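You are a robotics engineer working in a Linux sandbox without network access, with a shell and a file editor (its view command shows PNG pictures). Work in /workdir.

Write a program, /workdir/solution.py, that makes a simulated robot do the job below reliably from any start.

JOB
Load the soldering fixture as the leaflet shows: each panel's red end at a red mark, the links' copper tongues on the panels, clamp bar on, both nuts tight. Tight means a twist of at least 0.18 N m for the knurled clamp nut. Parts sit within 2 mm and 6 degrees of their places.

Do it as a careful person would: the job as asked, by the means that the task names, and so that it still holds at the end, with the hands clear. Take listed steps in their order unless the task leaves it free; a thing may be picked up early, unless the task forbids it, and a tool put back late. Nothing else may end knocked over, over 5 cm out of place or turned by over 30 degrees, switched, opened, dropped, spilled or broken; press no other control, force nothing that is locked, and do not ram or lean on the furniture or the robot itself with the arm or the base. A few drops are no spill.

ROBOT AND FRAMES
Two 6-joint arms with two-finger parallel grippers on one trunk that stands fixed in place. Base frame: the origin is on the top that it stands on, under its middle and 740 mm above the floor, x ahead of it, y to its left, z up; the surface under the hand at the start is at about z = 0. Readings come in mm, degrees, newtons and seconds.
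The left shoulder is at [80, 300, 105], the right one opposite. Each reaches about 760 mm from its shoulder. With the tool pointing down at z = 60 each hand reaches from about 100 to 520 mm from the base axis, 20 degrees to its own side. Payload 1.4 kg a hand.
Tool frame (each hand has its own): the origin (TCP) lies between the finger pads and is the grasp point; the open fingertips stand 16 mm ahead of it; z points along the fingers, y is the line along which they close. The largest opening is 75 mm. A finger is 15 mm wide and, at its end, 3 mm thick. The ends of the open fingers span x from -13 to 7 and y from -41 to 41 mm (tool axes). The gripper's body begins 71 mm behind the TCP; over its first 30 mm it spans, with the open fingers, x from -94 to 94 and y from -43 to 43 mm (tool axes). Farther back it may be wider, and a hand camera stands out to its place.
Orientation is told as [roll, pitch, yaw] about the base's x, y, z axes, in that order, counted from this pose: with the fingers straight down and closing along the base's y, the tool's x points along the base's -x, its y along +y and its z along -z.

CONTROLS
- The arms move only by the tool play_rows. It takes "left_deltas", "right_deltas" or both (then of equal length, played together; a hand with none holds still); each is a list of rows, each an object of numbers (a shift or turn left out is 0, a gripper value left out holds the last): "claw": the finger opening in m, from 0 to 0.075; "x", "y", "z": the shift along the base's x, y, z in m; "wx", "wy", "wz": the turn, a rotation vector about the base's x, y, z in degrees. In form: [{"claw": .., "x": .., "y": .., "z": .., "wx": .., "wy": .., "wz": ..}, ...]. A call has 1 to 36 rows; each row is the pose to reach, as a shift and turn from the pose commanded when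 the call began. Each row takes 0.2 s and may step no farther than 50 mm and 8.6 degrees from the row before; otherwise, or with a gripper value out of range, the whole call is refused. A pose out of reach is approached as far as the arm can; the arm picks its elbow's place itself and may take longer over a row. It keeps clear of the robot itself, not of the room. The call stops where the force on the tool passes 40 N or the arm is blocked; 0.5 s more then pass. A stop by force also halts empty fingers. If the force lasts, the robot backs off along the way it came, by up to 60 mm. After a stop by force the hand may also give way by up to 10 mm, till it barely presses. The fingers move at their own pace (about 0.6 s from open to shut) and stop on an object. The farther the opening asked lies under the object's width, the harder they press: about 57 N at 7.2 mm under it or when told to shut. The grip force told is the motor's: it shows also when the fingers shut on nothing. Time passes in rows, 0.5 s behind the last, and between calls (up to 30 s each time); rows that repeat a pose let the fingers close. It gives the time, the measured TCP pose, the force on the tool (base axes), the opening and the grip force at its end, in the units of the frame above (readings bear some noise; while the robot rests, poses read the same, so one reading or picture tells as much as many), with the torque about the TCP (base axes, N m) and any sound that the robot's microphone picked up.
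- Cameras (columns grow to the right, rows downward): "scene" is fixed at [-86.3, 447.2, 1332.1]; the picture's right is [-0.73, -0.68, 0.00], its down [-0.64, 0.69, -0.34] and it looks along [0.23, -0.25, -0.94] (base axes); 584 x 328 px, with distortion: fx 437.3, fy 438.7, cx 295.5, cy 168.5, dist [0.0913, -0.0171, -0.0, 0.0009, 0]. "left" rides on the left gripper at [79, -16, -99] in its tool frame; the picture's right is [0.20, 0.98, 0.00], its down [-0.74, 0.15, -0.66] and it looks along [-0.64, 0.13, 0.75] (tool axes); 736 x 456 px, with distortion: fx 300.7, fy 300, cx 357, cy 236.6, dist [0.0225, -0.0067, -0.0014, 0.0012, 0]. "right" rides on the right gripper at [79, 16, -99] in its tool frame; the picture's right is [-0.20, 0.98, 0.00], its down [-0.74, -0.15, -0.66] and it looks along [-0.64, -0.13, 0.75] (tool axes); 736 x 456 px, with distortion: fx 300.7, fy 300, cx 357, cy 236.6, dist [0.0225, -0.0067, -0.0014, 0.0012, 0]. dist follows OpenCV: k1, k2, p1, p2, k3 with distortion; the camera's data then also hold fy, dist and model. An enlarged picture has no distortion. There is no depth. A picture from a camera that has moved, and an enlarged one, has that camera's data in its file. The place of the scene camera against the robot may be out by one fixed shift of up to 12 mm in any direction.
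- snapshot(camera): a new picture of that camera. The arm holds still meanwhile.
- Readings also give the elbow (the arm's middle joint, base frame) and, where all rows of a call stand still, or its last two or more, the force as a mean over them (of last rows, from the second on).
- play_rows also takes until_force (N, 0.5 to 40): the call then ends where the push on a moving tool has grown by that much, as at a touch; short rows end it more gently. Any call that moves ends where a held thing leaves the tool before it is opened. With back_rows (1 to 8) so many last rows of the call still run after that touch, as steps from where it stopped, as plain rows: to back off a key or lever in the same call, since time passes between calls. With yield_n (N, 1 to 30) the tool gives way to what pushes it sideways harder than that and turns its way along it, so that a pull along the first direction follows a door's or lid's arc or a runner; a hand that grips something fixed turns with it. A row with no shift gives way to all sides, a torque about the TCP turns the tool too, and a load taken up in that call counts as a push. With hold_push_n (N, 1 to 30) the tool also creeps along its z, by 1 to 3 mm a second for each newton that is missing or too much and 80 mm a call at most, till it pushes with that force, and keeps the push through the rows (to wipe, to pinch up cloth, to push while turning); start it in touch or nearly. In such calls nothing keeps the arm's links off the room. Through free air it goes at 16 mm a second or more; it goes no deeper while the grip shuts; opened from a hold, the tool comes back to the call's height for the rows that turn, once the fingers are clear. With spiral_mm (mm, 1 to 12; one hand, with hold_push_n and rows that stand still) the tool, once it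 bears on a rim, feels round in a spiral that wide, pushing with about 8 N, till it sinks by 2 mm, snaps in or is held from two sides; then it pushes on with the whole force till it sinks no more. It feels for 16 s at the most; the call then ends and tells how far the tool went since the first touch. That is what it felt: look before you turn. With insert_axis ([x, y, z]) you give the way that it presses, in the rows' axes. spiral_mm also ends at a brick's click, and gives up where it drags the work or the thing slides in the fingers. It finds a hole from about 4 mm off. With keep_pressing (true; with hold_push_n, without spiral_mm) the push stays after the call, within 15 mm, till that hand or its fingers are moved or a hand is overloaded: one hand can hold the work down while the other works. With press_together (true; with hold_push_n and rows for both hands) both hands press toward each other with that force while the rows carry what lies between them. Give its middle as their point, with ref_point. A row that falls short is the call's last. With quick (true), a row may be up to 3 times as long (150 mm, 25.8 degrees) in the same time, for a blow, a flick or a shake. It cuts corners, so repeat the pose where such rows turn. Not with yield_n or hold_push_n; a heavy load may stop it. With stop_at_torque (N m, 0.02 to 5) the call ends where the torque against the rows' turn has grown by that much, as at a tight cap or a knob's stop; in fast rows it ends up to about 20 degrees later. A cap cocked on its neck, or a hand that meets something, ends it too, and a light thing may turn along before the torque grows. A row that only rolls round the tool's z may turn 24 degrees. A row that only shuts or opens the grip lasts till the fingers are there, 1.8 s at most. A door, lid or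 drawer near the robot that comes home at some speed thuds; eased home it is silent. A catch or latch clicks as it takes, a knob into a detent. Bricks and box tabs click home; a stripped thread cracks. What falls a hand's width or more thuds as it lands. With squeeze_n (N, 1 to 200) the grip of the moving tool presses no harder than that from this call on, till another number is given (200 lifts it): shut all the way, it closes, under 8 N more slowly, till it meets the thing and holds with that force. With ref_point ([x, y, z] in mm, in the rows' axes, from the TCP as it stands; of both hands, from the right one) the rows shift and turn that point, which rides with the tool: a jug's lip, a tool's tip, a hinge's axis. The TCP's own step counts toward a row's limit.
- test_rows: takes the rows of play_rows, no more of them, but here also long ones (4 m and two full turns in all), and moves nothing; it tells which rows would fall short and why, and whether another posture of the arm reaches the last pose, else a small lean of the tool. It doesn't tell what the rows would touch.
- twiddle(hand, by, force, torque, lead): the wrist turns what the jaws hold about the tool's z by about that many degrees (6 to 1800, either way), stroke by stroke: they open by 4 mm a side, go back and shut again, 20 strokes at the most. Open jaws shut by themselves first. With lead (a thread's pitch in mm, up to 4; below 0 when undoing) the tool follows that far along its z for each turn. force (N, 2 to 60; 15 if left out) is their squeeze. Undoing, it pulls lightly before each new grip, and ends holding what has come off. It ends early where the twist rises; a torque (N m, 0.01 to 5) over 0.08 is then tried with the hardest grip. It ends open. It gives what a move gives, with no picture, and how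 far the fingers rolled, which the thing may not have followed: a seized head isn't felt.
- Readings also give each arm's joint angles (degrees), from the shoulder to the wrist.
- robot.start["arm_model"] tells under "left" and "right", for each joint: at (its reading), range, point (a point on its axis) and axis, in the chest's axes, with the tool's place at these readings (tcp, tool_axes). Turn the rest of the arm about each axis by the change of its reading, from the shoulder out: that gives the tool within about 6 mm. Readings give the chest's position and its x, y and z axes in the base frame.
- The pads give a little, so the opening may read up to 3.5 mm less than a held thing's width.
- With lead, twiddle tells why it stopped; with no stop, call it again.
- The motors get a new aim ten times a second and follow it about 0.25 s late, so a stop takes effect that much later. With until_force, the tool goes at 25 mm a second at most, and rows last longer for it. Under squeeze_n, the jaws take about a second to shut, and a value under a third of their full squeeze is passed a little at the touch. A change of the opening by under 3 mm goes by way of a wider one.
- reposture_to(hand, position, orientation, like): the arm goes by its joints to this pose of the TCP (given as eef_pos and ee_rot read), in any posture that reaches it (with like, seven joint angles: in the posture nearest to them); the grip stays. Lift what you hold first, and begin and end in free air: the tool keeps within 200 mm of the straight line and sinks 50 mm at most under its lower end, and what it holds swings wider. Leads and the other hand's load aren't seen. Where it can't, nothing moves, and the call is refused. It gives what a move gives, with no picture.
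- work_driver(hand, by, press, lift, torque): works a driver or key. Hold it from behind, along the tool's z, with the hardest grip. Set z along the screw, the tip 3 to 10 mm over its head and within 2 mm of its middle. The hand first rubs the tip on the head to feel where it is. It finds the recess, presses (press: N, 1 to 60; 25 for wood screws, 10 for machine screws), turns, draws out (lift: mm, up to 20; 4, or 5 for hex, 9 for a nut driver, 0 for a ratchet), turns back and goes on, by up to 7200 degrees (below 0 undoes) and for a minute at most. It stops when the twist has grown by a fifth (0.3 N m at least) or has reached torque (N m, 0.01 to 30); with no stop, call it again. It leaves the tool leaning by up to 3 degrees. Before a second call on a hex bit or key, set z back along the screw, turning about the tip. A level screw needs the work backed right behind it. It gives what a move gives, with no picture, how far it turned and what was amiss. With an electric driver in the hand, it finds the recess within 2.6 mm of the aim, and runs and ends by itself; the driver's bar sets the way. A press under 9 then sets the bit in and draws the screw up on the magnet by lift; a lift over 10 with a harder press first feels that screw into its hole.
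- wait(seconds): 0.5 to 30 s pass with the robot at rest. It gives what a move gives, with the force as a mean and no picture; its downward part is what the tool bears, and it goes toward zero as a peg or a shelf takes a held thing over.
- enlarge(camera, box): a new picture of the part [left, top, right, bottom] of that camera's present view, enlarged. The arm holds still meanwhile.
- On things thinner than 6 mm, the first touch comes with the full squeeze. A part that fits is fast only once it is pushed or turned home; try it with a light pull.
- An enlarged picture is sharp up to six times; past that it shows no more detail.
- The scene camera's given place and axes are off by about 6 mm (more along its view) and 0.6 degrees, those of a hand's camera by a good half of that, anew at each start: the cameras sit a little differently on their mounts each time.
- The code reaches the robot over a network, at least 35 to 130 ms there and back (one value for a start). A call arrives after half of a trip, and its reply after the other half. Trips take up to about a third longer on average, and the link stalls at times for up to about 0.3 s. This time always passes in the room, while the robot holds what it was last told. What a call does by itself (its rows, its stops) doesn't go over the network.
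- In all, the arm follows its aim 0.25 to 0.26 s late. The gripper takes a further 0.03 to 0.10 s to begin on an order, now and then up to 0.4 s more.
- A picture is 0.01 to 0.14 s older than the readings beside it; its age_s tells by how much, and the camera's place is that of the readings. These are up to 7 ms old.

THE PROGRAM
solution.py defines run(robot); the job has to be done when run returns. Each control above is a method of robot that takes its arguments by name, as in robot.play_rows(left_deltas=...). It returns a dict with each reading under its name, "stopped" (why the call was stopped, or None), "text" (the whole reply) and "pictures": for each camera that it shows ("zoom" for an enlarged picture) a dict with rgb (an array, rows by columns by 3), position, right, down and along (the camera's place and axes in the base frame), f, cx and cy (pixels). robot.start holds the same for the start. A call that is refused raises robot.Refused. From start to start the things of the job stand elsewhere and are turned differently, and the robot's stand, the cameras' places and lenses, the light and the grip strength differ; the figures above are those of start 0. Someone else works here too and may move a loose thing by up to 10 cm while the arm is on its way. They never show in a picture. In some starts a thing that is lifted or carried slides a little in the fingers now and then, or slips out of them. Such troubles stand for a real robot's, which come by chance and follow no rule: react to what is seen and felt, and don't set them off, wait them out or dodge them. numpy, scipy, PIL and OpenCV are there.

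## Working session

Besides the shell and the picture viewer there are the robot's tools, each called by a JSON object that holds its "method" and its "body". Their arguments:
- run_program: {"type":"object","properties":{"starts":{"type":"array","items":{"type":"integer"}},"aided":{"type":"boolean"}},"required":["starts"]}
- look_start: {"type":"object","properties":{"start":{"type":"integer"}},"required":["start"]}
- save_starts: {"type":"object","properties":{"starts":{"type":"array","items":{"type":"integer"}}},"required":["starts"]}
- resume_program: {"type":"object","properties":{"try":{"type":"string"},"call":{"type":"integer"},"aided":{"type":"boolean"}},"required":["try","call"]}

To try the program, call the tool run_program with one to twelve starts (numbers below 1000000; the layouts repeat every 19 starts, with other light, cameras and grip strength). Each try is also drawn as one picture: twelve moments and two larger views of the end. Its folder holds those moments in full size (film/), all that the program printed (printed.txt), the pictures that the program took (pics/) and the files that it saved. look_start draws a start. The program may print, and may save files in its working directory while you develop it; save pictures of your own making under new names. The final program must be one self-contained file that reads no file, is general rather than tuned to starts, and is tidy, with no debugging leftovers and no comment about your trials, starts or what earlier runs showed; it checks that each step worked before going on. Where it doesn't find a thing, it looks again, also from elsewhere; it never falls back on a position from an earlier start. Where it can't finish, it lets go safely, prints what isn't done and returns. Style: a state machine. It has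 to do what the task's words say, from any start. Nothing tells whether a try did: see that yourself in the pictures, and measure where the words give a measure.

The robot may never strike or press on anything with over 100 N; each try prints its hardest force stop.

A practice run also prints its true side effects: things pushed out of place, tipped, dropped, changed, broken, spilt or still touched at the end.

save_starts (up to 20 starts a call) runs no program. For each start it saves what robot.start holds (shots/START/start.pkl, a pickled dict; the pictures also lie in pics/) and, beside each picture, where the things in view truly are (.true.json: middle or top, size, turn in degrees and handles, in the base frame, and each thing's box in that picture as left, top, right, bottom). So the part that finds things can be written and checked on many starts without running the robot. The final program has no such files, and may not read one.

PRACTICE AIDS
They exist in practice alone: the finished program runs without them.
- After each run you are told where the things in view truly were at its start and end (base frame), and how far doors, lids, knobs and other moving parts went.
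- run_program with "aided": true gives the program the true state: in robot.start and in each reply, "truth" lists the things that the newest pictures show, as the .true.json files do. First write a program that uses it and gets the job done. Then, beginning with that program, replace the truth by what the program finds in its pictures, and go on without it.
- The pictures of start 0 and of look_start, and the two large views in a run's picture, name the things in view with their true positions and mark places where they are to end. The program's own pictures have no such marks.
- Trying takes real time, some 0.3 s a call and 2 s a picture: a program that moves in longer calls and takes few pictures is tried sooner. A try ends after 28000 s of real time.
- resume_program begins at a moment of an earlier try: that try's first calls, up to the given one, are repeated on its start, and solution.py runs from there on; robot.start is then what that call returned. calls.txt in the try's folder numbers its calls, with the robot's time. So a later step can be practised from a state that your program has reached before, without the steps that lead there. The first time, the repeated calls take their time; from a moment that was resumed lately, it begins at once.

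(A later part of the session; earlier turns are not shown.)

View /workdir/view/m.png

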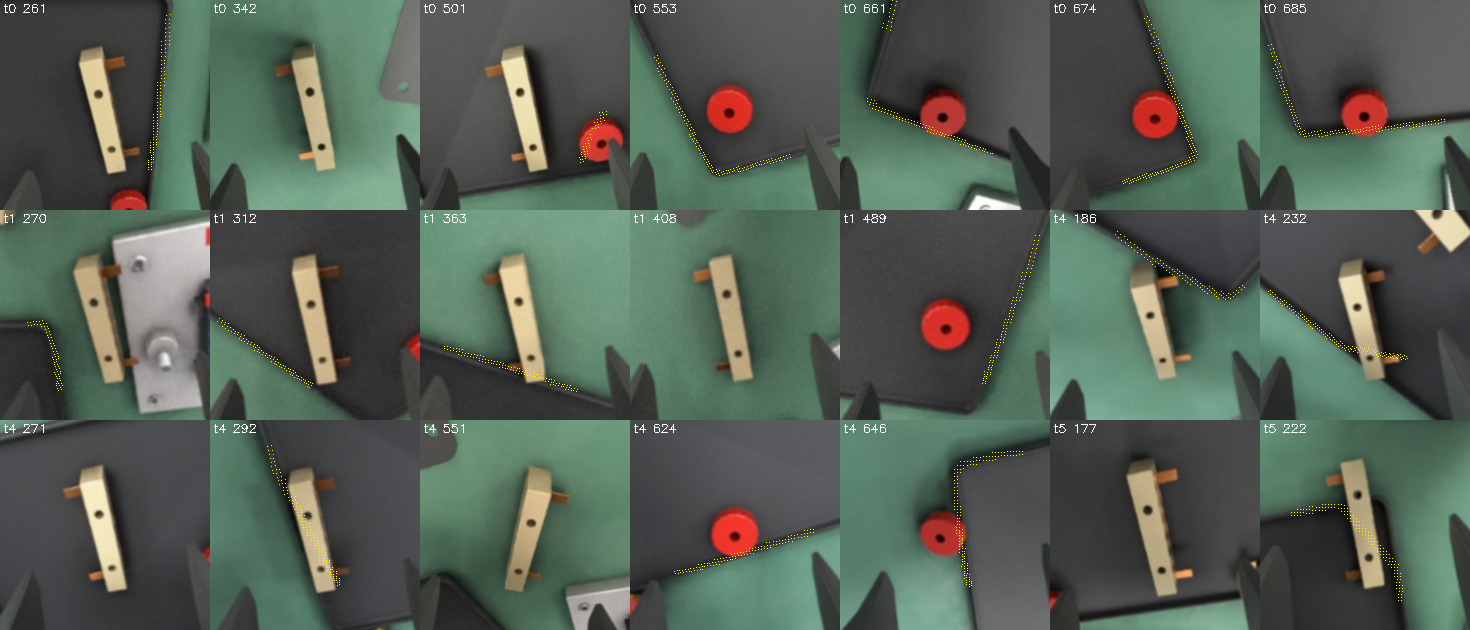

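{"method": "run_program", "body": {"starts": [5,9,16], "aided": true}}

```text
start 5: the program ran to its end; ended at 135 s after 64 calls; force stops 0; side effects: sf link0 is still touched; picture: runs/023_start5/film.png
truly, at the start (base frame, mm): red-tipped solar panel middle [250.0, 310.0, 17.0], turned -102.0 degrees; red-tipped solar panel middle [232.0, 220.0, 17.0], turned 78.0 degrees; red-tipped solar panel middle [313.0, 297.0, 17.0], turned 78.0 degrees; red-tipped solar panel middle [295.0, 207.0, 17.0], turned -102.0 degrees; red-tipped solar panel middle [367.0, 239.0, 17.0], turned -102.0 degrees; tab link middle [163.0, -348.0, 16.0], turned 13.0 degrees; tab link middle [162.0, -465.0, 11.0], turned 120.0 degrees; tab link middle [246.0, -369.0, 15.0], turned -77.0 degrees; tab link middle [270.0, -472.0, 15.0], turned -77.0 degrees; clamp bar middle [366.0, -56.0, 6.0], turned -83.0 degrees; knurled clamp nut middle [320.0, -307.0, 12.0], turned 164.0 degrees; knurled clamp nut middle [498.0, -381.0, 8.0], turned 45.0 degrees; panel rest middle [304.0, 252.0, 8.0], turned -102.0 degrees; black parts tray middle [260.0, -420.0, 5.0], turned -77.0 degrees; leaflet middle [578.0, -43.0, 133.0], turned -94.0 degrees
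truly, at the end (base frame, mm): red-tipped solar panel middle [250.0, 310.0, 17.0], turned -102.0 degrees; red-tipped solar panel middle [232.0, 220.0, 17.0], turned 78.0 degrees; red-tipped solar panel middle [313.0, 297.0, 17.0], turned 78.0 degrees; red-tipped solar panel middle [295.0, 207.0, 17.0], turned -102.0 degrees; red-tipped solar panel middle [367.0, 239.0, 17.0], turned -102.0 degrees; tab link middle [162.0, -347.0, 16.0], turned 13.0 degrees; tab link middle [162.0, -465.0, 11.0], turned 120.0 degrees; tab link middle [245.0, -368.0, 15.0], turned -77.0 degrees; tab link middle [270.0, -472.0, 15.0], turned -77.0 degrees; clamp bar middle [366.0, -56.0, 6.0], turned -83.0 degrees; knurled clamp nut middle [498.0, -381.0, 8.0], turned 45.0 degrees; black parts tray middle [260.0, -419.0, 5.0], turned -77.0 degrees; panel rest middle [304.0, 252.0, 8.0], turned -102.0 degrees
real s 172 cpu 22 calls 64

start 9: the program ran to its end; ended at 60 s after 30 calls; force stops 0; side effects: sf link3 is still touched; picture: runs/023_start9/film.png
truly, at the start (base frame, mm): red-tipped solar panel middle [273.0, 257.0, 17.0], turned -91.0 degrees; red-tipped solar panel middle [272.0, 165.0, 17.0], turned 89.0 degrees; red-tipped solar panel middle [337.0, 257.0, 17.0], turned 89.0 degrees; red-tipped solar panel middle [336.0, 165.0, 17.0], turned -91.0 degrees; red-tipped solar panel middle [401.0, 210.0, 17.0], turned -91.0 degrees; tab link middle [177.0, -347.0, 15.0], turned -94.0 degrees; tab link middle [169.0, -452.0, 15.0], turned -94.0 degrees; tab link middle [283.0, -337.0, 15.0], turned -9.0 degrees; tab link middle [204.0, -501.0, 16.0], turned 86.0 degrees; clamp bar middle [368.0, -188.0, 6.0], turned 90.0 degrees; knurled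 clamp nut middle [377.0, -415.0, 8.0], turned 28.0 degrees; knurled clamp nut middle [303.0, -510.0, 12.0], turned -5.0 degrees; panel rest middle [337.0, 211.0, 8.0], turned -91.0 degrees; leaflet middle [540.0, -123.0, 133.0], turned -93.0 degrees; black parts tray middle [230.0, -404.0, 5.0], turned -94.0 degrees
truly, at the end (base frame, mm): red-tipped solar panel middle [273.0, 257.0, 17.0], turned -91.0 degrees; red-tipped solar panel middle [272.0, 165.0, 17.0], turned 89.0 degrees; red-tipped solar panel middle [337.0, 257.0, 17.0], turned 89.0 degrees; red-tipped solar panel middle [336.0, 165.0, 17.0], turned -91.0 degrees; red-tipped solar panel middle [401.0, 210.0, 17.0], turned -91.0 degrees; tab link middle [177.0, -347.0, 15.0], turned -94.0 degrees; tab link middle [169.0, -452.0, 15.0], turned -94.0 degrees; tab link middle [283.0, -337.0, 15.0], turned -9.0 degrees; tab link middle [204.0, -501.0, 16.0], turned 86.0 degrees; clamp bar middle [368.0, -188.0, 6.0], turned 90.0 degrees; knurled clamp nut middle [377.0, -415.0, 8.0], turned 28.0 degrees; knurled clamp nut middle [303.0, -510.0, 12.0], turned -5.0 degrees; black parts tray middle [230.0, -404.0, 5.0], turned -94.0 degrees; panel rest middle [337.0, 211.0, 8.0], turned -91.0 degrees
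real s 87 cpu 14 calls 30

start 16: the program ran to its end; ended at 97 s after 71 calls; force stops 0; side effects: sf link0 is still touched; picture: runs/023_start16/film.png
truly, at the start (base frame, mm): red-tipped solar panel middle [227.0, 239.0, 17.0], turned -118.0 degrees; red-tipped solar panel middle [183.0, 158.0, 17.0], turned 62.0 degrees; red-tipped solar panel middle [284.0, 209.0, 17.0], turned 62.0 degrees; red-tipped solar panel middle [240.0, 128.0, 17.0], turned -118.0 degrees; red-tipped solar panel middle [318.0, 138.0, 17.0], turned -118.0 degrees; tab link middle [146.0, -439.0, 16.0], turned -90.0 degrees; tab link middle [149.0, -585.0, 15.0], turned -90.0 degrees; tab link middle [208.0, -472.0, 15.0], turned 31.0 degrees; tab link middle [244.0, -593.0, 15.0], turned 26.0 degrees; clamp bar middle [414.0, -186.0, 6.0], turned 102.0 degrees; knurled clamp nut middle [404.0, -436.0, 8.0], turned 158.0 degrees; knurled clamp nut middle [349.0, -431.0, 8.0], turned -50.0 degrees; panel rest middle [262.0, 168.0, 8.0], turned -118.0 degrees; leaflet middle [596.0, -190.0, 133.0], turned -90.0 degrees; black parts tray middle [207.0, -532.0, 5.0], turned -90.0 degrees
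truly, at the end (base frame, mm): red-tipped solar panel middle [227.0, 239.0, 17.0], turned -118.0 degrees; red-tipped solar panel middle [183.0, 158.0, 17.0], turned 62.0 degrees; red-tipped solar panel middle [284.0, 209.0, 17.0], turned 62.0 degrees; red-tipped solar panel middle [240.0, 128.0, 17.0], turned -118.0 degrees; red-tipped solar panel middle [318.0, 138.0, 17.0], turned -118.0 degrees; tab link middle [145.0, -439.0, 16.0], turned -90.0 degrees; tab link middle [207.0, -472.0, 15.0], turned 31.0 degrees; tab link middle [244.0, -593.0, 15.0], turned 26.0 degrees; clamp bar middle [414.0, -186.0, 6.0], turned 102.0 degrees; knurled clamp nut middle [404.0, -436.0, 8.0], turned 158.0 degrees; knurled clamp nut middle [349.0, -431.0, 8.0], turned -50.0 degrees; black parts tray middle [206.0, -532.0, 5.0], turned -90.0 degrees; panel rest middle [262.0, 168.0, 8.0], turned -118.0 degrees
real s 136 cpu 15 calls 71
```

```bash
cd /workdir && ls && wc -l src/*.py && cat cfg.py rec.py build.sh ed.py
```

```text
__pycache__
build.sh
cfg.py
dev.py
ed.py
lib0.py
mont.py
pics
rec.py
runs
shots
show.py
solution.py
src
start0
t_bias.py
t_c.py
t_cal.py
t_cal2.py
t_cal3.py
t_conv.py
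t_find.py
t_fing.py
t_fix.py
t_fixall.py
t_job.py
t_k2.py
t_kin.py
t_links.py
t_p2.py
t_parts.py
t_plan.py
t_rect.py
t_refit.py
t_refit2.py
t_refit3.py
t_refit4.py
t_rim.py
t_step.py
t_steps.py
view
x_body.py
x_survey.py
   97 src/a_geom.py
  286 src/b_shape.py
   57 src/c_things.py
  151 src/d_find.py
  125 src/e_kin.py
  197 src/f_arm.py
  173 src/g_bench.py
  188 src/h_plan.py
  436 src/i_job.py
 1710 total
CFG=dict(stop='state.name=="CARRY"')
def _choose(self):
    self.place=self.bench.places[5]
    t=[t for t in REC.start['truth'] if 'link' in t['name'] and t['foot_top_z'][0]==5][0]
    part=min(self.bench.loose(LINKS),key=lambda p:length(p.pose[:2,3]-t['centre'][:2]))
    self.plan=plan_for(self.bench,self.arms,part,self.place,self.arms); trace('plan',self.plan)
    return State.APPROACH
Job.choose=_choose
# ---- development recorder ----
import pickle as _pickle, time as _time, os as _os
class _Rec:
    def __init__(s,robot):
        s._r=robot; s.start=robot.start; s.Refused=robot.Refused; s.log=[]; s.n=0
    def __getattr__(s,name):
        def f(**k):
            s.n+=1
            o=getattr(s._r,name)(**k)
            o2=dict(o); o2['pictures']={c:{**p,'rgb':cv2.imencode('.png',p['rgb'])[1]} for c,p in o.get('pictures',{}).items()}
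            s.log.append([name,{},k,o2,[]])
            if o.get('stopped'): trace('  stopped',name,o['stopped'])
            for line in o.get('text','').splitlines():
                if 'sound' in line.lower() or 'heard' in line.lower(): trace('  SOUND',line[:200])
            return o
        return f
_look=Arm.look
def _look2(self,*a,**k):
    v=_look(self,*a,**k); v.n=len(self.robot.log)-1
    self.robot.log[-1][1].update(pose=v.pose,mount=self.mount,opening=self.opening,side=self.side); return v
Arm.look=_look2
_locate=locate
_SH={'FIXTURE':FIXTURE,'PANEL':PANEL,'LINK':LINK,'BAR':BAR,'NUT':NUT}
def _nm(sh): return next((k for k,v in _SH.items() if v is sh),sh.solids)
def locate(view,shape,guesses,doubt,others=(),*a,**k):
    f=_locate(view,shape,guesses,doubt,others,*a,**k)
    if f is not None: f.args=(_nm(shape),guesses,doubt,[(_nm(s),p) for s,p in others],a,k)
    return f
def _p(T): return '(%.1f %.1f %.1f y%.1f t%.1f)'%(*T[:3,3],yaw_of(T),tilt_of(T))
_CK={}
def trace(tag,*a):
    if tag=='reach' and not a[0]: return
    if tag=='STATE':
        job,state=a; b=job.bench; c=b.calibration; a=(state.name,)
        if state.name in ('CHOOSE','CARRY','FREE','SEAT','TIGHTEN','INSPECT'):
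            class P(_pickle.Pickler):
                def persistent_id(s,o):
                    if o is REC: return 'REC'
                    if isinstance(o,Kind): return 'K%d'%KINDS.index(o)
                    if isinstance(o,(View,Shape)): return 'V'
                    if isinstance(o,type) and globals().get(o.__name__) is o: return 'C'+o.__name__
            import io; f=io.BytesIO(); P(f).dump(job); _CK[REC.n]=(state.name,f.getvalue())
        if _CFG.get('stop') and eval(_CFG['stop'],globals(),dict(job=job,state=state,filled=sum(p.filled for p in b.places))): raise _Stop()
    out=[]
    if a and isinstance(a[0],View):
        v,fit=a[:2]
        if hasattr(v,'n') and fit is not None: REC.log[v.n][4].append((tag,fit.pose,getattr(fit,'args',None),v.pose))
        out.append('v%d'%getattr(v,'n',-1)); a=a[1:]
    for x in a:
        if isinstance(x,Fit): out.append('%s sh%.2f n%d m%.0f'%(_p(x.world) if hasattr(x,'world') else '',x.share,x.count,x.merit))
        elif isinstance(x,Plan): out.append('%s %s->%s lean%.0f %s c%.0f'%(x.arm.side,_p(x.part.pose),_p(x.goal),tilt_of(x.grasp@TOOL_DOWN),x.direct,x.cost))
        elif isinstance(x,np.ndarray) and x.shape==(4,4):
            out.append('d'+str(difference(inverse(x)@a[0].world,np.eye(4)).round(1)) if isinstance(a[0],Fit) else _p(x))
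        elif isinstance(x,np.ndarray): out.append(str(x.round(1)))
        elif isinstance(x,float): out.append('%.2f'%x)
        else: out.append(str(x))
    _TR.write('%d %s %s\n'%(REC.n,tag,' '.join(' '.join(out).split()))); _TR.flush()
_print=print
def print(*a): _print(*a); trace('PRINT',*a)
class _Stop(BaseException): pass
_run=run
def run(robot):
    global REC,_TR,_CFG
    np.set_printoptions(precision=2,suppress=True,linewidth=200)
    REC=_Rec(robot); t=_time.time(); _TR=open('trace.txt','w'); _CFG=globals().get('CFG',{})
    try:
        if _CFG.get('resume'):
            d,n=_CFG['resume']; state,blob=_pickle.load(open(f'/workdir/runs/{d}/ck.pkl','rb'))[n]
            st=_pickle.load(open(f'/workdir/runs/{d}/start.pkl','rb')); REC.start=st; REC.n=n
            class U(_pickle.Unpickler):
                def persistent_load(s,i): return REC if i=='REC' else KINDS[int(i[1:])] if i[0]=='K' else None if i=='V' else globals()[i[1:]]
            import io; job=U(io.BytesIO(blob)).load()
            for p in job.bench.places: p.play=getattr(p,'play',np.eye(4))
            job.bench.update_assembly()
            for arm in job.arms: arm.lens=View(st['pictures'][arm.side])
            globals().get('test',lambda job,state: job.run(state))(job,State[state])
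        else: _run(REC)
    except _Stop: pass
    finally:
        _pickle.dump((REC.start,REC.log),open('log.pkl','wb')); _pickle.dump(REC.start,open('start.pkl','wb')); _pickle.dump(_CK,open('ck.pkl','wb'))
        print('real s',round(_time.time()-t),'cpu',round(_time.process_time()),'calls',REC.n)
#!/bin/bash
# build.sh [extra files...] : joins the sources (and any test files) into solution.py; without extras the trace lines go
cd /workdir
python3 - "$@" <<'P'
import glob,sys,re
t='\n\n\n'.join(open(f).read().strip('\n') for f in sorted(glob.glob('src/*.py'))+sys.argv[1:])+'\n'
if not sys.argv[1:]: t=re.sub(r'(?m)^ *trace\(.*\n','',t)
open('solution.py','w').write(t)
P
python3 -m py_compile solution.py && wc -l solution.py
def sub(p,a,b):
    p='/workdir/src/'+p if '/' not in p and p[1]=='_' and p[0] in 'abcdefghi' else p
    s=open(p).read(); assert s.count(a)==1,(p,s.count(a),a); open(p,'w').write(s.replace(a,b))
def between(p,a,b,new):
    p='/workdir/src/'+p
    s=open(p).read(); i=s.index(a); j=s.index(b,i) if b else len(s); open(p,'w').write(s[:i]+new+s[j:])
```

```bash
cd /workdir && cat src/i_job.py | head -480
```

```text
# ----------------------------------------------------------------------------------------------
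# The job, as a state machine. Each state is a method that returns the next state.
# ----------------------------------------------------------------------------------------------

MOST_SETBACKS = 10       # for one place
THREAD_START = 6.0       # how far over its seat a nut sits when it is put on
THREAD_PITCH = 1.0
TIGHT_READING = 0.33     # N m: the twist asked for, the wrist's own friction and a margin


class State(enum.Enum):
    FIT_CAMERAS = enum.auto()
    FIND_FIXTURE = enum.auto()
    CALIBRATE_ARMS = enum.auto()
    SURVEY = enum.auto()
    CHOOSE = enum.auto()
    SEARCH = enum.auto()
    APPROACH = enum.auto()
    GRASP = enum.auto()
    CARRY = enum.auto()
    SET_DOWN = enum.auto()
    SEAT = enum.auto()
    TIGHTEN = enum.auto()
    VERIFY = enum.auto()
    INSPECT = enum.auto()
    RECOVER = enum.auto()
    FINISH = enum.auto()
    DONE = enum.auto()


class Job:
    def __init__(self, robot):
        self.bench = Bench()
        readings = dict(robot.start)
        self.arms = [Arm(robot, side, readings, self.bench.calibration) for side in ("left", "right")]
        self.place, self.plan = self.bench.places[0], None
        self.held = None     # the pose of the part in the hand, in the tool's frame
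        self.failed_state = None
        self.last_seen = None     # where a part was when it went missing

    def run(self, state=State.FIT_CAMERAS):
        while state is not State.DONE:
            trace("STATE", self, state)
            try:
                state = getattr(self, state.name.lower())()
            except Setback as setback:
                print(f"Setback with the {self.place.name}: {setback}.")
                self.place.setbacks += 1
                if state is not State.RECOVER:
                    self.failed_state = state
                state = State.RECOVER if self.place.setbacks <= MOST_SETBACKS + 2 else State.FINISH

    @property
    def arm(self):
        """The arm at work."""
        return self.arms[0]

    @property
    def kind(self):
        return self.place.kind

    def use(self, arm):
        """Makes this the arm at work, with the other one out of its way."""
        if arm is not self.arm:
            self.arms.reverse()
        self.arms[1].park()

    def look_from(self, arm, pose):
        self.use(arm)
        arm.travel(pose, ROAMING_HEIGHT, FULL_OPENING)
        return arm.look()

    # Getting to know the robot and the bench.

    def fit_cameras(self):
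        for arm in self.arms:
            for swing, roll in ((25, -90), (50, -45), (75, -90), (40, 0), (0, -90)):
                arm.travel(arm.lookout(swing, roll=roll), ROAMING_HEIGHT, FULL_OPENING)
                if arm.fit_mount(arm.look()):
                    break
            trace("mount", arm.side, swing, difference(arm.mount, arm.given_mount))
        return State.FIND_FIXTURE

    def find_fixture(self):
        for radius, swing, arm in itertools.product((240, 310), (-10, -40, 20, -60, 45), self.arms):
            view = self.look_from(arm, arm.lookout(swing, radius))
            fit = find_fixture(view, angle_doubt=4.0)
            trace("find", view, fit)
            if fit:
                self.bench.calibration.begin(fit.world, self.arms)
                return State.CALIBRATE_ARMS
        print("The fixture was not found.")
        return State.FINISH

    def calibrate_arms(self):
        points = apply(self.bench.fixture, list(itertools.product((-55, 0, 55), range(-170, 171, 34), [PLATE_TOP])))
        for arm in list(self.arms):
            sightings = 0
            for pose in itertools.islice(lookouts(arm, points), 7):
                view = self.look_from(arm, pose)
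                fit = find_fixture(view, 2.0 if sightings else 4.0, near=self.bench.fixture)
                trace("calibrate", view, fit)
                if fit:
                    self.bench.calibration.add(arm, inverse(arm.mount @ fit.pose))
                    view.pose = arm.pose @ arm.mount
                    self.bench.scan(view)
                    sightings += 1
                if sightings == 3:
                    break
        return State.SURVEY

    def look_for(self, kinds, middle, reach, looks):
        for arm, pose in itertools.islice(search_round(self.arms, self.arm, middle, reach), looks):
            if not any(self.bench.lacks(kind) for kind in kinds):
                break
            self.bench.scan(self.look_from(arm, pose))

    def survey(self):
        self.look_for(KINDS, place_of(self.bench.fixture), reach=450, looks=12)
        return State.CHOOSE

    # Fetching a part.

    def choose(self):
        self.place = next((place for place in self.bench.places if not place.filled), self.place)
        if self.place.filled or self.place.setbacks > MOST_SETBACKS:
            return State.FINISH
        if self.place.screwing_arm:
            return State.TIGHTEN
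        if self.bench.lacks(self.kind):
            return State.SEARCH
        self.plan = choose_plan(self.bench, self.arms, self.place)
        trace("plan", self.place.name, self.plan)
        if not self.plan:
            self.bench.parts = [part for part in self.bench.parts if part.kind is not self.kind]
            self.place.setbacks += 2
            raise Setback(f"no {self.kind.name} is within reach")
        return State.APPROACH

    def search(self):
        middle, reach = (place_of(self.bench.fixture), 450) if self.last_seen is None else (self.last_seen, 110)
        self.look_for([self.kind], middle, reach, looks=14)
        self.last_seen = None
        if self.bench.lacks(self.kind):
            print(f"A {self.kind.name} was not found.")
            self.place.setbacks += 4
        return State.CHOOSE

    def lose(self, part, near):
        self.bench.forget(part)
        self.last_seen, self.plan = near * (1, 1, 0), None

    def approach(self):
        self.use(self.plan.arm)
        part, before = self.plan.part, place_of(self.plan.part.pose)
        part.merit = 0.0
        view = self.look_from(self.arm, at_height(part.pose @ self.plan.grasp, ROAMING_HEIGHT))
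        if part not in self.bench.scan(view):
            self.lose(part, before)
            raise Setback("the part is not where it was")
        self.plan = plan_for(self.bench, self.arms, part, self.place, takers=[self.arm])
        trace("approach", place_of(part.pose) - before, self.plan)
        if not self.plan:
            raise Setback("the part lies otherwise than it seemed to")
        return State.GRASP

    def grasp(self):
        arm, kind, part, grasp = self.arm, self.kind, self.plan.part, self.plan.grasp
        arm.travel(part.pose @ grasp @ shift(z=kind.tip_height - kind.height - 7), ROAMING_HEIGHT, kind.opening)
        view = arm.look(place_of(part.pose))
        fit = locate(view, kind.shape, kind.either_way(part.pose), (4, 4, 3, 1.5, 1.5, 3), span=7.5)
        trace("pregrasp", view, fit, part.pose)
        if not good(fit, 0.6) or abs(difference(fit.world, part.pose)[5]) > 20:
            raise Setback("the part does not lie under the hand as it seemed to")
        part.pose = fit.world
        goal = part.pose @ grasp
        if length(apply(inverse(goal), place_of(arm.pose))[:2]) > 3:
            arm.settle(goal @ shift(z=kind.tip_height - kind.height - 5), 2.0)
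        arm.settle(goal, 1.2)
        if lies_flat(kind, part.pose):
            arm.move(shift(z=-3) @ goal)
        trace("at grasp", difference(goal, arm.pose), arm.force)
        arm.set_opening(0, squeeze_n=kind.squeeze)
        trace("closed", arm.opening, difference(goal, arm.pose), arm.force, arm.readings[arm.side + "_finger_force"])
        self.held = inverse(grasp)
        if not self.holding():
            raise Setback("the fingers did not close on the part")
        return State.CARRY

    def holding(self):
        return self.held is not None and -4.5 < self.arm.opening - self.kind.width < 2

    def carry(self):
        top = max(CARRY_HEIGHT, self.bench.assembly.corners[:, 2].max() + 9)
        goal = shift(z=self.kind.entry + 8 if self.plan.direct else 12) @ self.plan.goal
        self.arm.travel(goal @ inverse(self.held), top + inverse(self.held)[2, 3])
        return State.SEAT if self.plan.direct else State.SET_DOWN

    def see_held(self, view, others=()):
        """Finds how the part sits in the fingers; gives its pose in the base frame."""
        if not self.holding():
            raise Setback("the part has left the fingers")
        tool, shape = self.arm.pose, self.kind.shape
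        doubt = (4, 4, 3, 0.7 if self.kind is BARS else 2.5, 3, 2)
        fit = locate(view, shape, [tool @ self.held], doubt, others, span=5)
        if not good(fit, 0.85):
            pivots = [tool @ shift(z=10) @ turn(y=angle) @ shift(z=drop - 10) @ self.held
                      for angle in (-24, -12, 0, 12, 24) for drop in (0, 5)]
            fits = [fit, locate(view, shape, pivots, 2 * np.array(doubt), others, span=12.5, finalists=5)]
            fit = max(filter(None, fits), key=lambda fit: fit.merit, default=None)
        trace("held", view, fit, tool @ self.held)
        if not good(fit, 0.6, 18):
            raise Setback("the part is not seen in the fingers")
        self.held = inverse(tool) @ fit.world
        return fit.world

    def let_go(self):
        """Opens the fingers a little and lifts them clear of the part."""
        self.arm.set_opening(min(max(self.arm.opening, self.kind.width) + 10, FULL_OPENING))
        self.held = None
        rise = min(self.kind.height - self.kind.tip_height + 12, ROAMING_HEIGHT - self.arm.pose[2, 3])
        if rise > 0:
            self.arm.move(shift(z=rise) @ self.arm.pose, pace=12)

    def set_down(self):
        arm, part = self.arm, self.plan.part
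        if self.failed_state is not State.SET_DOWN:
            self.see_held(arm.look(place_of(arm.pose @ self.held)))
        goal = self.plan.goal @ inverse(self.held)
        goal = shift(z=max(0.0, -apply(goal, (0, 0, FINGER_TIP))[2])) @ goal
        arm.move(shift(z=3) @ goal, pace=6)
        arm.touch_down(goal)
        trace("set down", difference(goal, arm.pose), arm.force)
        self.let_go()
        part.pose, part.merit, part.rim, self.failed_state = self.plan.goal, 0.0, (), None
        self.place.setbacks += 0.5
        return State.CHOOSE

    # Putting a part in its place.

    def near_stud(self):
        """The top of the stud that is nearer to the resting arm."""
        return min(apply(self.bench.fixture, [(0, y, STUD_TOP) for y in (-STUD_Y, STUD_Y)]),
                   key=lambda stud: length(stud - self.arms[1].linkage.base))

    def see_bar_end(self, bar):
        """The hand that holds the bar sees neither hole, so the other one corrects its pose on the fixture."""
        helper, bench = self.arms[1], self.bench
        view = helper.look(0.8 * self.near_stud() + 0.2 * place_of(bench.fixture), zoom=2.2)
        hand = finger_shape(BARS.width), self.arm.pose
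        fixture = bench.sight_fixture(helper, view, [hand, (BAR, bench.fixture @ bar)], learn=False)
        fit = locate(view, BAR, [fixture @ bar], (10, 0.4, 0.8, 0.5, 0.5, 0.15), [hand, (bench.assembly, fixture)],
                     span=20)
        trace("bar end", view, fit, fixture @ bar, fit and fit.spread)
        if not good(fit, 0.6) or fit.spread[0] > 1.5:
            raise Setback("the bar's end is not seen")
        return inverse(fixture) @ fit.world

    def gauge(self):
        """Looks at the held part and the fixture together; gives the poses of both."""
        arm, bench = self.arm, self.bench
        view = arm.look(place_of(arm.pose @ self.held))
        fixture = bench.sight_fixture(arm, view, [(self.kind.shape, arm.pose @ self.held)])
        part = self.see_held(view, [(bench.assembly, fixture)])
        if self.kind is BARS:
            part = fixture @ self.see_bar_end(inverse(fixture) @ part)
            self.held = inverse(arm.pose) @ part
        return fixture, part

    def seat(self):
        """Lines the part up just over its guides, then lowers it; if it catches, lifts it and starts over."""
        arm, helper, kind = *self.arms, self.kind
        if kind is BARS:
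            points = self.near_stud() + box(-40, 40, -50, 50, -30, 0)
            poses = list(lookouts(helper, points, avoid=arm))[:3]
            helper.travel(poses[int(self.place.setbacks) % len(poses)], ROAMING_HEIGHT, FULL_OPENING)
        bottom = THREAD_START if kind is NUTS else 0.0
        pushes, last_height = 0, math.inf
        for attempt in range(18):
            fixture, part = self.gauge()
            error = self.place.error(fixture, part)
            height, off = error[2], length(error[:2]) + kind.span * math.radians(abs(error[5]))
            trace("seat", error, off, pushes, arm.force)
            stuck = pushes > 1 and height > last_height - 0.4
            if pushes and height - bottom < (1.3 if stuck else 0.7) and self.place.holds(fixture, shift(z=-height) @ part):
                return State.TIGHTEN if kind is NUTS else State.VERIFY
            if pushes:
                pushes = 0 if stuck or off > 2.2 else pushes + 1
            elif off < kind.tolerance + 0.05 * attempt and height < kind.entry + 4.5:
                pushes = 1
            target = bottom - 0.5 - pushes if pushes else kind.entry + 2.5
            if arm.move(shift(z=target) @ self.place.home(fixture, part) @ inverse(self.held), pace=4):
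                raise Setback("the hand was stopped over the fixture")
            last_height = height
        raise Setback("the part does not go into its place")

    def nut_height(self, expected):
        """Looks at the nut on its stud; gives the pose of its seat and how far over it the nut is."""
        bench = self.bench
        nut = self.place.pose @ shift(z=expected)
        view = self.arm.look(place_of(bench.fixture @ nut))
        fixture = bench.sight_fixture(self.arm, view, [(NUT, bench.fixture @ nut)])
        fit = locate(view, NUT, [fixture @ nut], (0.2, 0.2, 4, 0.5, 0.5, 1), [(bench.assembly, fixture)])
        trace("nut", view, fit, fixture @ self.place.pose)
        if not good(fit, 0.6, 18) or length(self.place.error(fixture, fit.world)[:2]) > 1:
            self.place.screwing_arm, self.last_seen = None, place_of(fixture @ nut)
            raise Setback("the nut is not on its stud")
        return shift(*place_of(fixture @ self.place.pose)), self.place.error(fixture, fit.world)[2]

    def turn_nut(self, axis, step, rows):
        """Turns the gripped nut clockwise, following its thread; tells whether the hand is still centred on it."""
        arm = self.arm
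        start = inverse(axis) @ arm.pose
        poses = [axis @ turn(z=-angle) @ shift(z=-THREAD_PITCH * angle / 360) @ start
                 for angle in step * np.arange(1, rows + 1)]
        arm.follow(list(itertools.takewhile(arm.can_reach, poses)))
        trace("turned", rows, difference(inverse(axis) @ arm.pose @ TOOL_DOWN, np.eye(4)), arm.force, arm.twist, arm.opening)
        return length(difference(arm.pose, axis)[:2]) < 4.5

    def stroke(self, seat, height, squeeze):
        """Turns the nut briskly while it is well over the bar, then step by step. Tells whether it is tight."""
        arm = self.arm
        arm.swivel(seat, stroke_start(arm, seat @ shift(z=height)), NUTS.opening)
        arm.set_opening(0, squeeze_n=squeeze)
        if abs(arm.opening - NUTS.width) > 4:
            raise Setback("the fingers missed the nut")
        free_rows = int(np.clip((height - 0.2) / THREAD_PITCH * 360 / STROKE_STEP, 0, STROKE_ROWS))
        centred = self.turn_nut(seat, STROKE_STEP, free_rows)
        for _ in range(STROKE_ROWS - free_rows):
            if centred and arm.twist < TIGHT_READING:
                centred = self.turn_nut(seat, STROKE_STEP / 3, 2)
        tight = arm.twist >= TIGHT_READING
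        arm.set_opening(NUTS.opening)
        return tight

    def tighten(self):
        """Turns the nut down until it bears on the bar and feels tight in two grips running."""
        place, height, proofs = self.place, THREAD_START, 0
        if self.held is None:
            self.use(place.screwing_arm)
            over = stroke_start(self.arm, self.bench.fixture @ place.pose @ shift(z=THREAD_START + 12))
            self.arm.travel(over, ROAMING_HEIGHT, NUTS.opening)
            height = THREAD_START / 2
        else:
            self.turn_nut(shift(*place_of(self.arm.pose @ self.held)), 8, 12)
            self.arm.set_opening(NUTS.opening)
            self.bench.forget(self.plan.part)
            self.held, self.plan, place.screwing_arm = None, None, self.arm
        for stroke in range(32):
            if stroke < 2 or stroke % 4 == 0 or height < 0.9:
                seat, height = self.nut_height(height)
            if stroke == 4 and height > THREAD_START - 0.4:
                place.screwing_arm = None
                raise Setback("the nut does not take the thread")
            proofs = proofs + 1 if self.stroke(seat, height, squeeze=max(35, 2 * stroke)) else 0
            if proofs == 2:
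                return State.VERIFY
            height = max(height - THREAD_PITCH * STROKE_STEP * STROKE_ROWS / 360, 0.0)
        raise Setback("the nut does not get tight")

    def verify(self):
        arm, bench, place = self.arm, self.bench, self.place
        self.let_go()
        view = arm.look(place_of(bench.fixture @ place.pose))
        fixture = bench.sight_fixture(arm, view, [(self.kind.shape, bench.fixture @ place.pose)])
        doubt = (0.3, 0.3, 3, 0.7, 0.7, 1) if self.kind in (BARS, NUTS) else (1.5, 1.5, 3, 3, 3, 3)
        fit = locate(view, self.kind.shape, [fixture @ place.pose], doubt, [(bench.assembly, fixture)])
        trace("verify", view, fit, fixture @ place.pose)
        if not good(fit, 0.65, 18) or not place.holds(fixture, fit.world):
            raise Setback("the part did not stay in its place")
        place.filled, place.play = True, inverse(fixture @ place.pose) @ fit.world
        if self.plan:
            bench.forget(self.plan.part)
        self.plan = None
        bench.update_assembly()
        return State.CHOOSE if bench.open_places(self.kind) or self.kind is BARS else State.INSPECT

    def inspect(self):
        """After each sort of part: is everything that was put in still there?"""
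        bench = self.bench
        unchecked = [place for place in bench.places if place.filled]
        for attempt in range(6):
            points = apply(bench.fixture, np.vstack([apply(place.pose, box(-25, 25, -15, 15, 0, 10))
                                                     for place in unchecked]))
            arm = min(self.arms, key=lambda arm: length(points.mean(axis=0) - arm.linkage.base))
            view = self.look_from(arm, list(lookouts(arm, points))[max(attempt - 1, 0)])
            fixture = bench.sight_fixture(arm, view)
            unchecked = [place for place in unchecked if not bench.shows_filled(view, fixture, place)]
            trace("unchecked", [place.name for place in unchecked])
            if not unchecked:
                return State.CHOOSE
        for place in unchecked:
            print(f"The {place.name} is no longer in its place.")
            place.filled, place.setbacks = False, place.setbacks + 3
            self.last_seen = place_of(bench.fixture @ place.pose)
        bench.update_assembly()
        return State.CHOOSE

    # When a step has not worked, and the end.

    def recover(self):
        arm, bench = self.arm, self.bench
        if self.failed_state in (State.FIT_CAMERAS, State.FIND_FIXTURE, State.CALIBRATE_ARMS):
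            return self.failed_state
        if self.plan and self.failed_state in (State.APPROACH, State.GRASP):
            arm.failed_poses.append(self.plan.part.pose @ self.plan.grasp)
        if self.holding():
            arm.failed_poses.append(self.plan.goal @ self.plan.grasp)
            part = self.plan.part
            origin, part.pose = part.pose, arm.pose @ self.held
            self.plan = (relay_plan(bench, self.arms, part, self.place, [(arm, inverse(self.held), 0.0)])
                         or dataclasses.replace(self.plan, goal=origin, direct=False))
            part.pose = origin
            self.use(arm)
            return State.CARRY
        if self.plan and self.failed_state not in (State.APPROACH, State.GRASP):
            self.lose(self.plan.part, place_of(arm.pose))
        self.let_go()
        bench.scan(self.look_from(arm, at_height(arm.pose, ROAMING_HEIGHT)))
        return State.CHOOSE

    def finish(self):
        with contextlib.suppress(Setback):
            if self.holding():
                self.arm.touch_down(at_height(self.arm.pose, FINGER_TIP))
            self.let_go()
        for arm in self.arms:
            with contextlib.suppress(Setback):
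                arm.park()
        missing = [place.name for place in self.bench.places if not place.filled]
        print("Not done: " + ", ".join(missing) + "." if missing else "The fixture is loaded and both nuts are tight.")
        return State.DONE


def run(robot):
    Job(robot).run()
```

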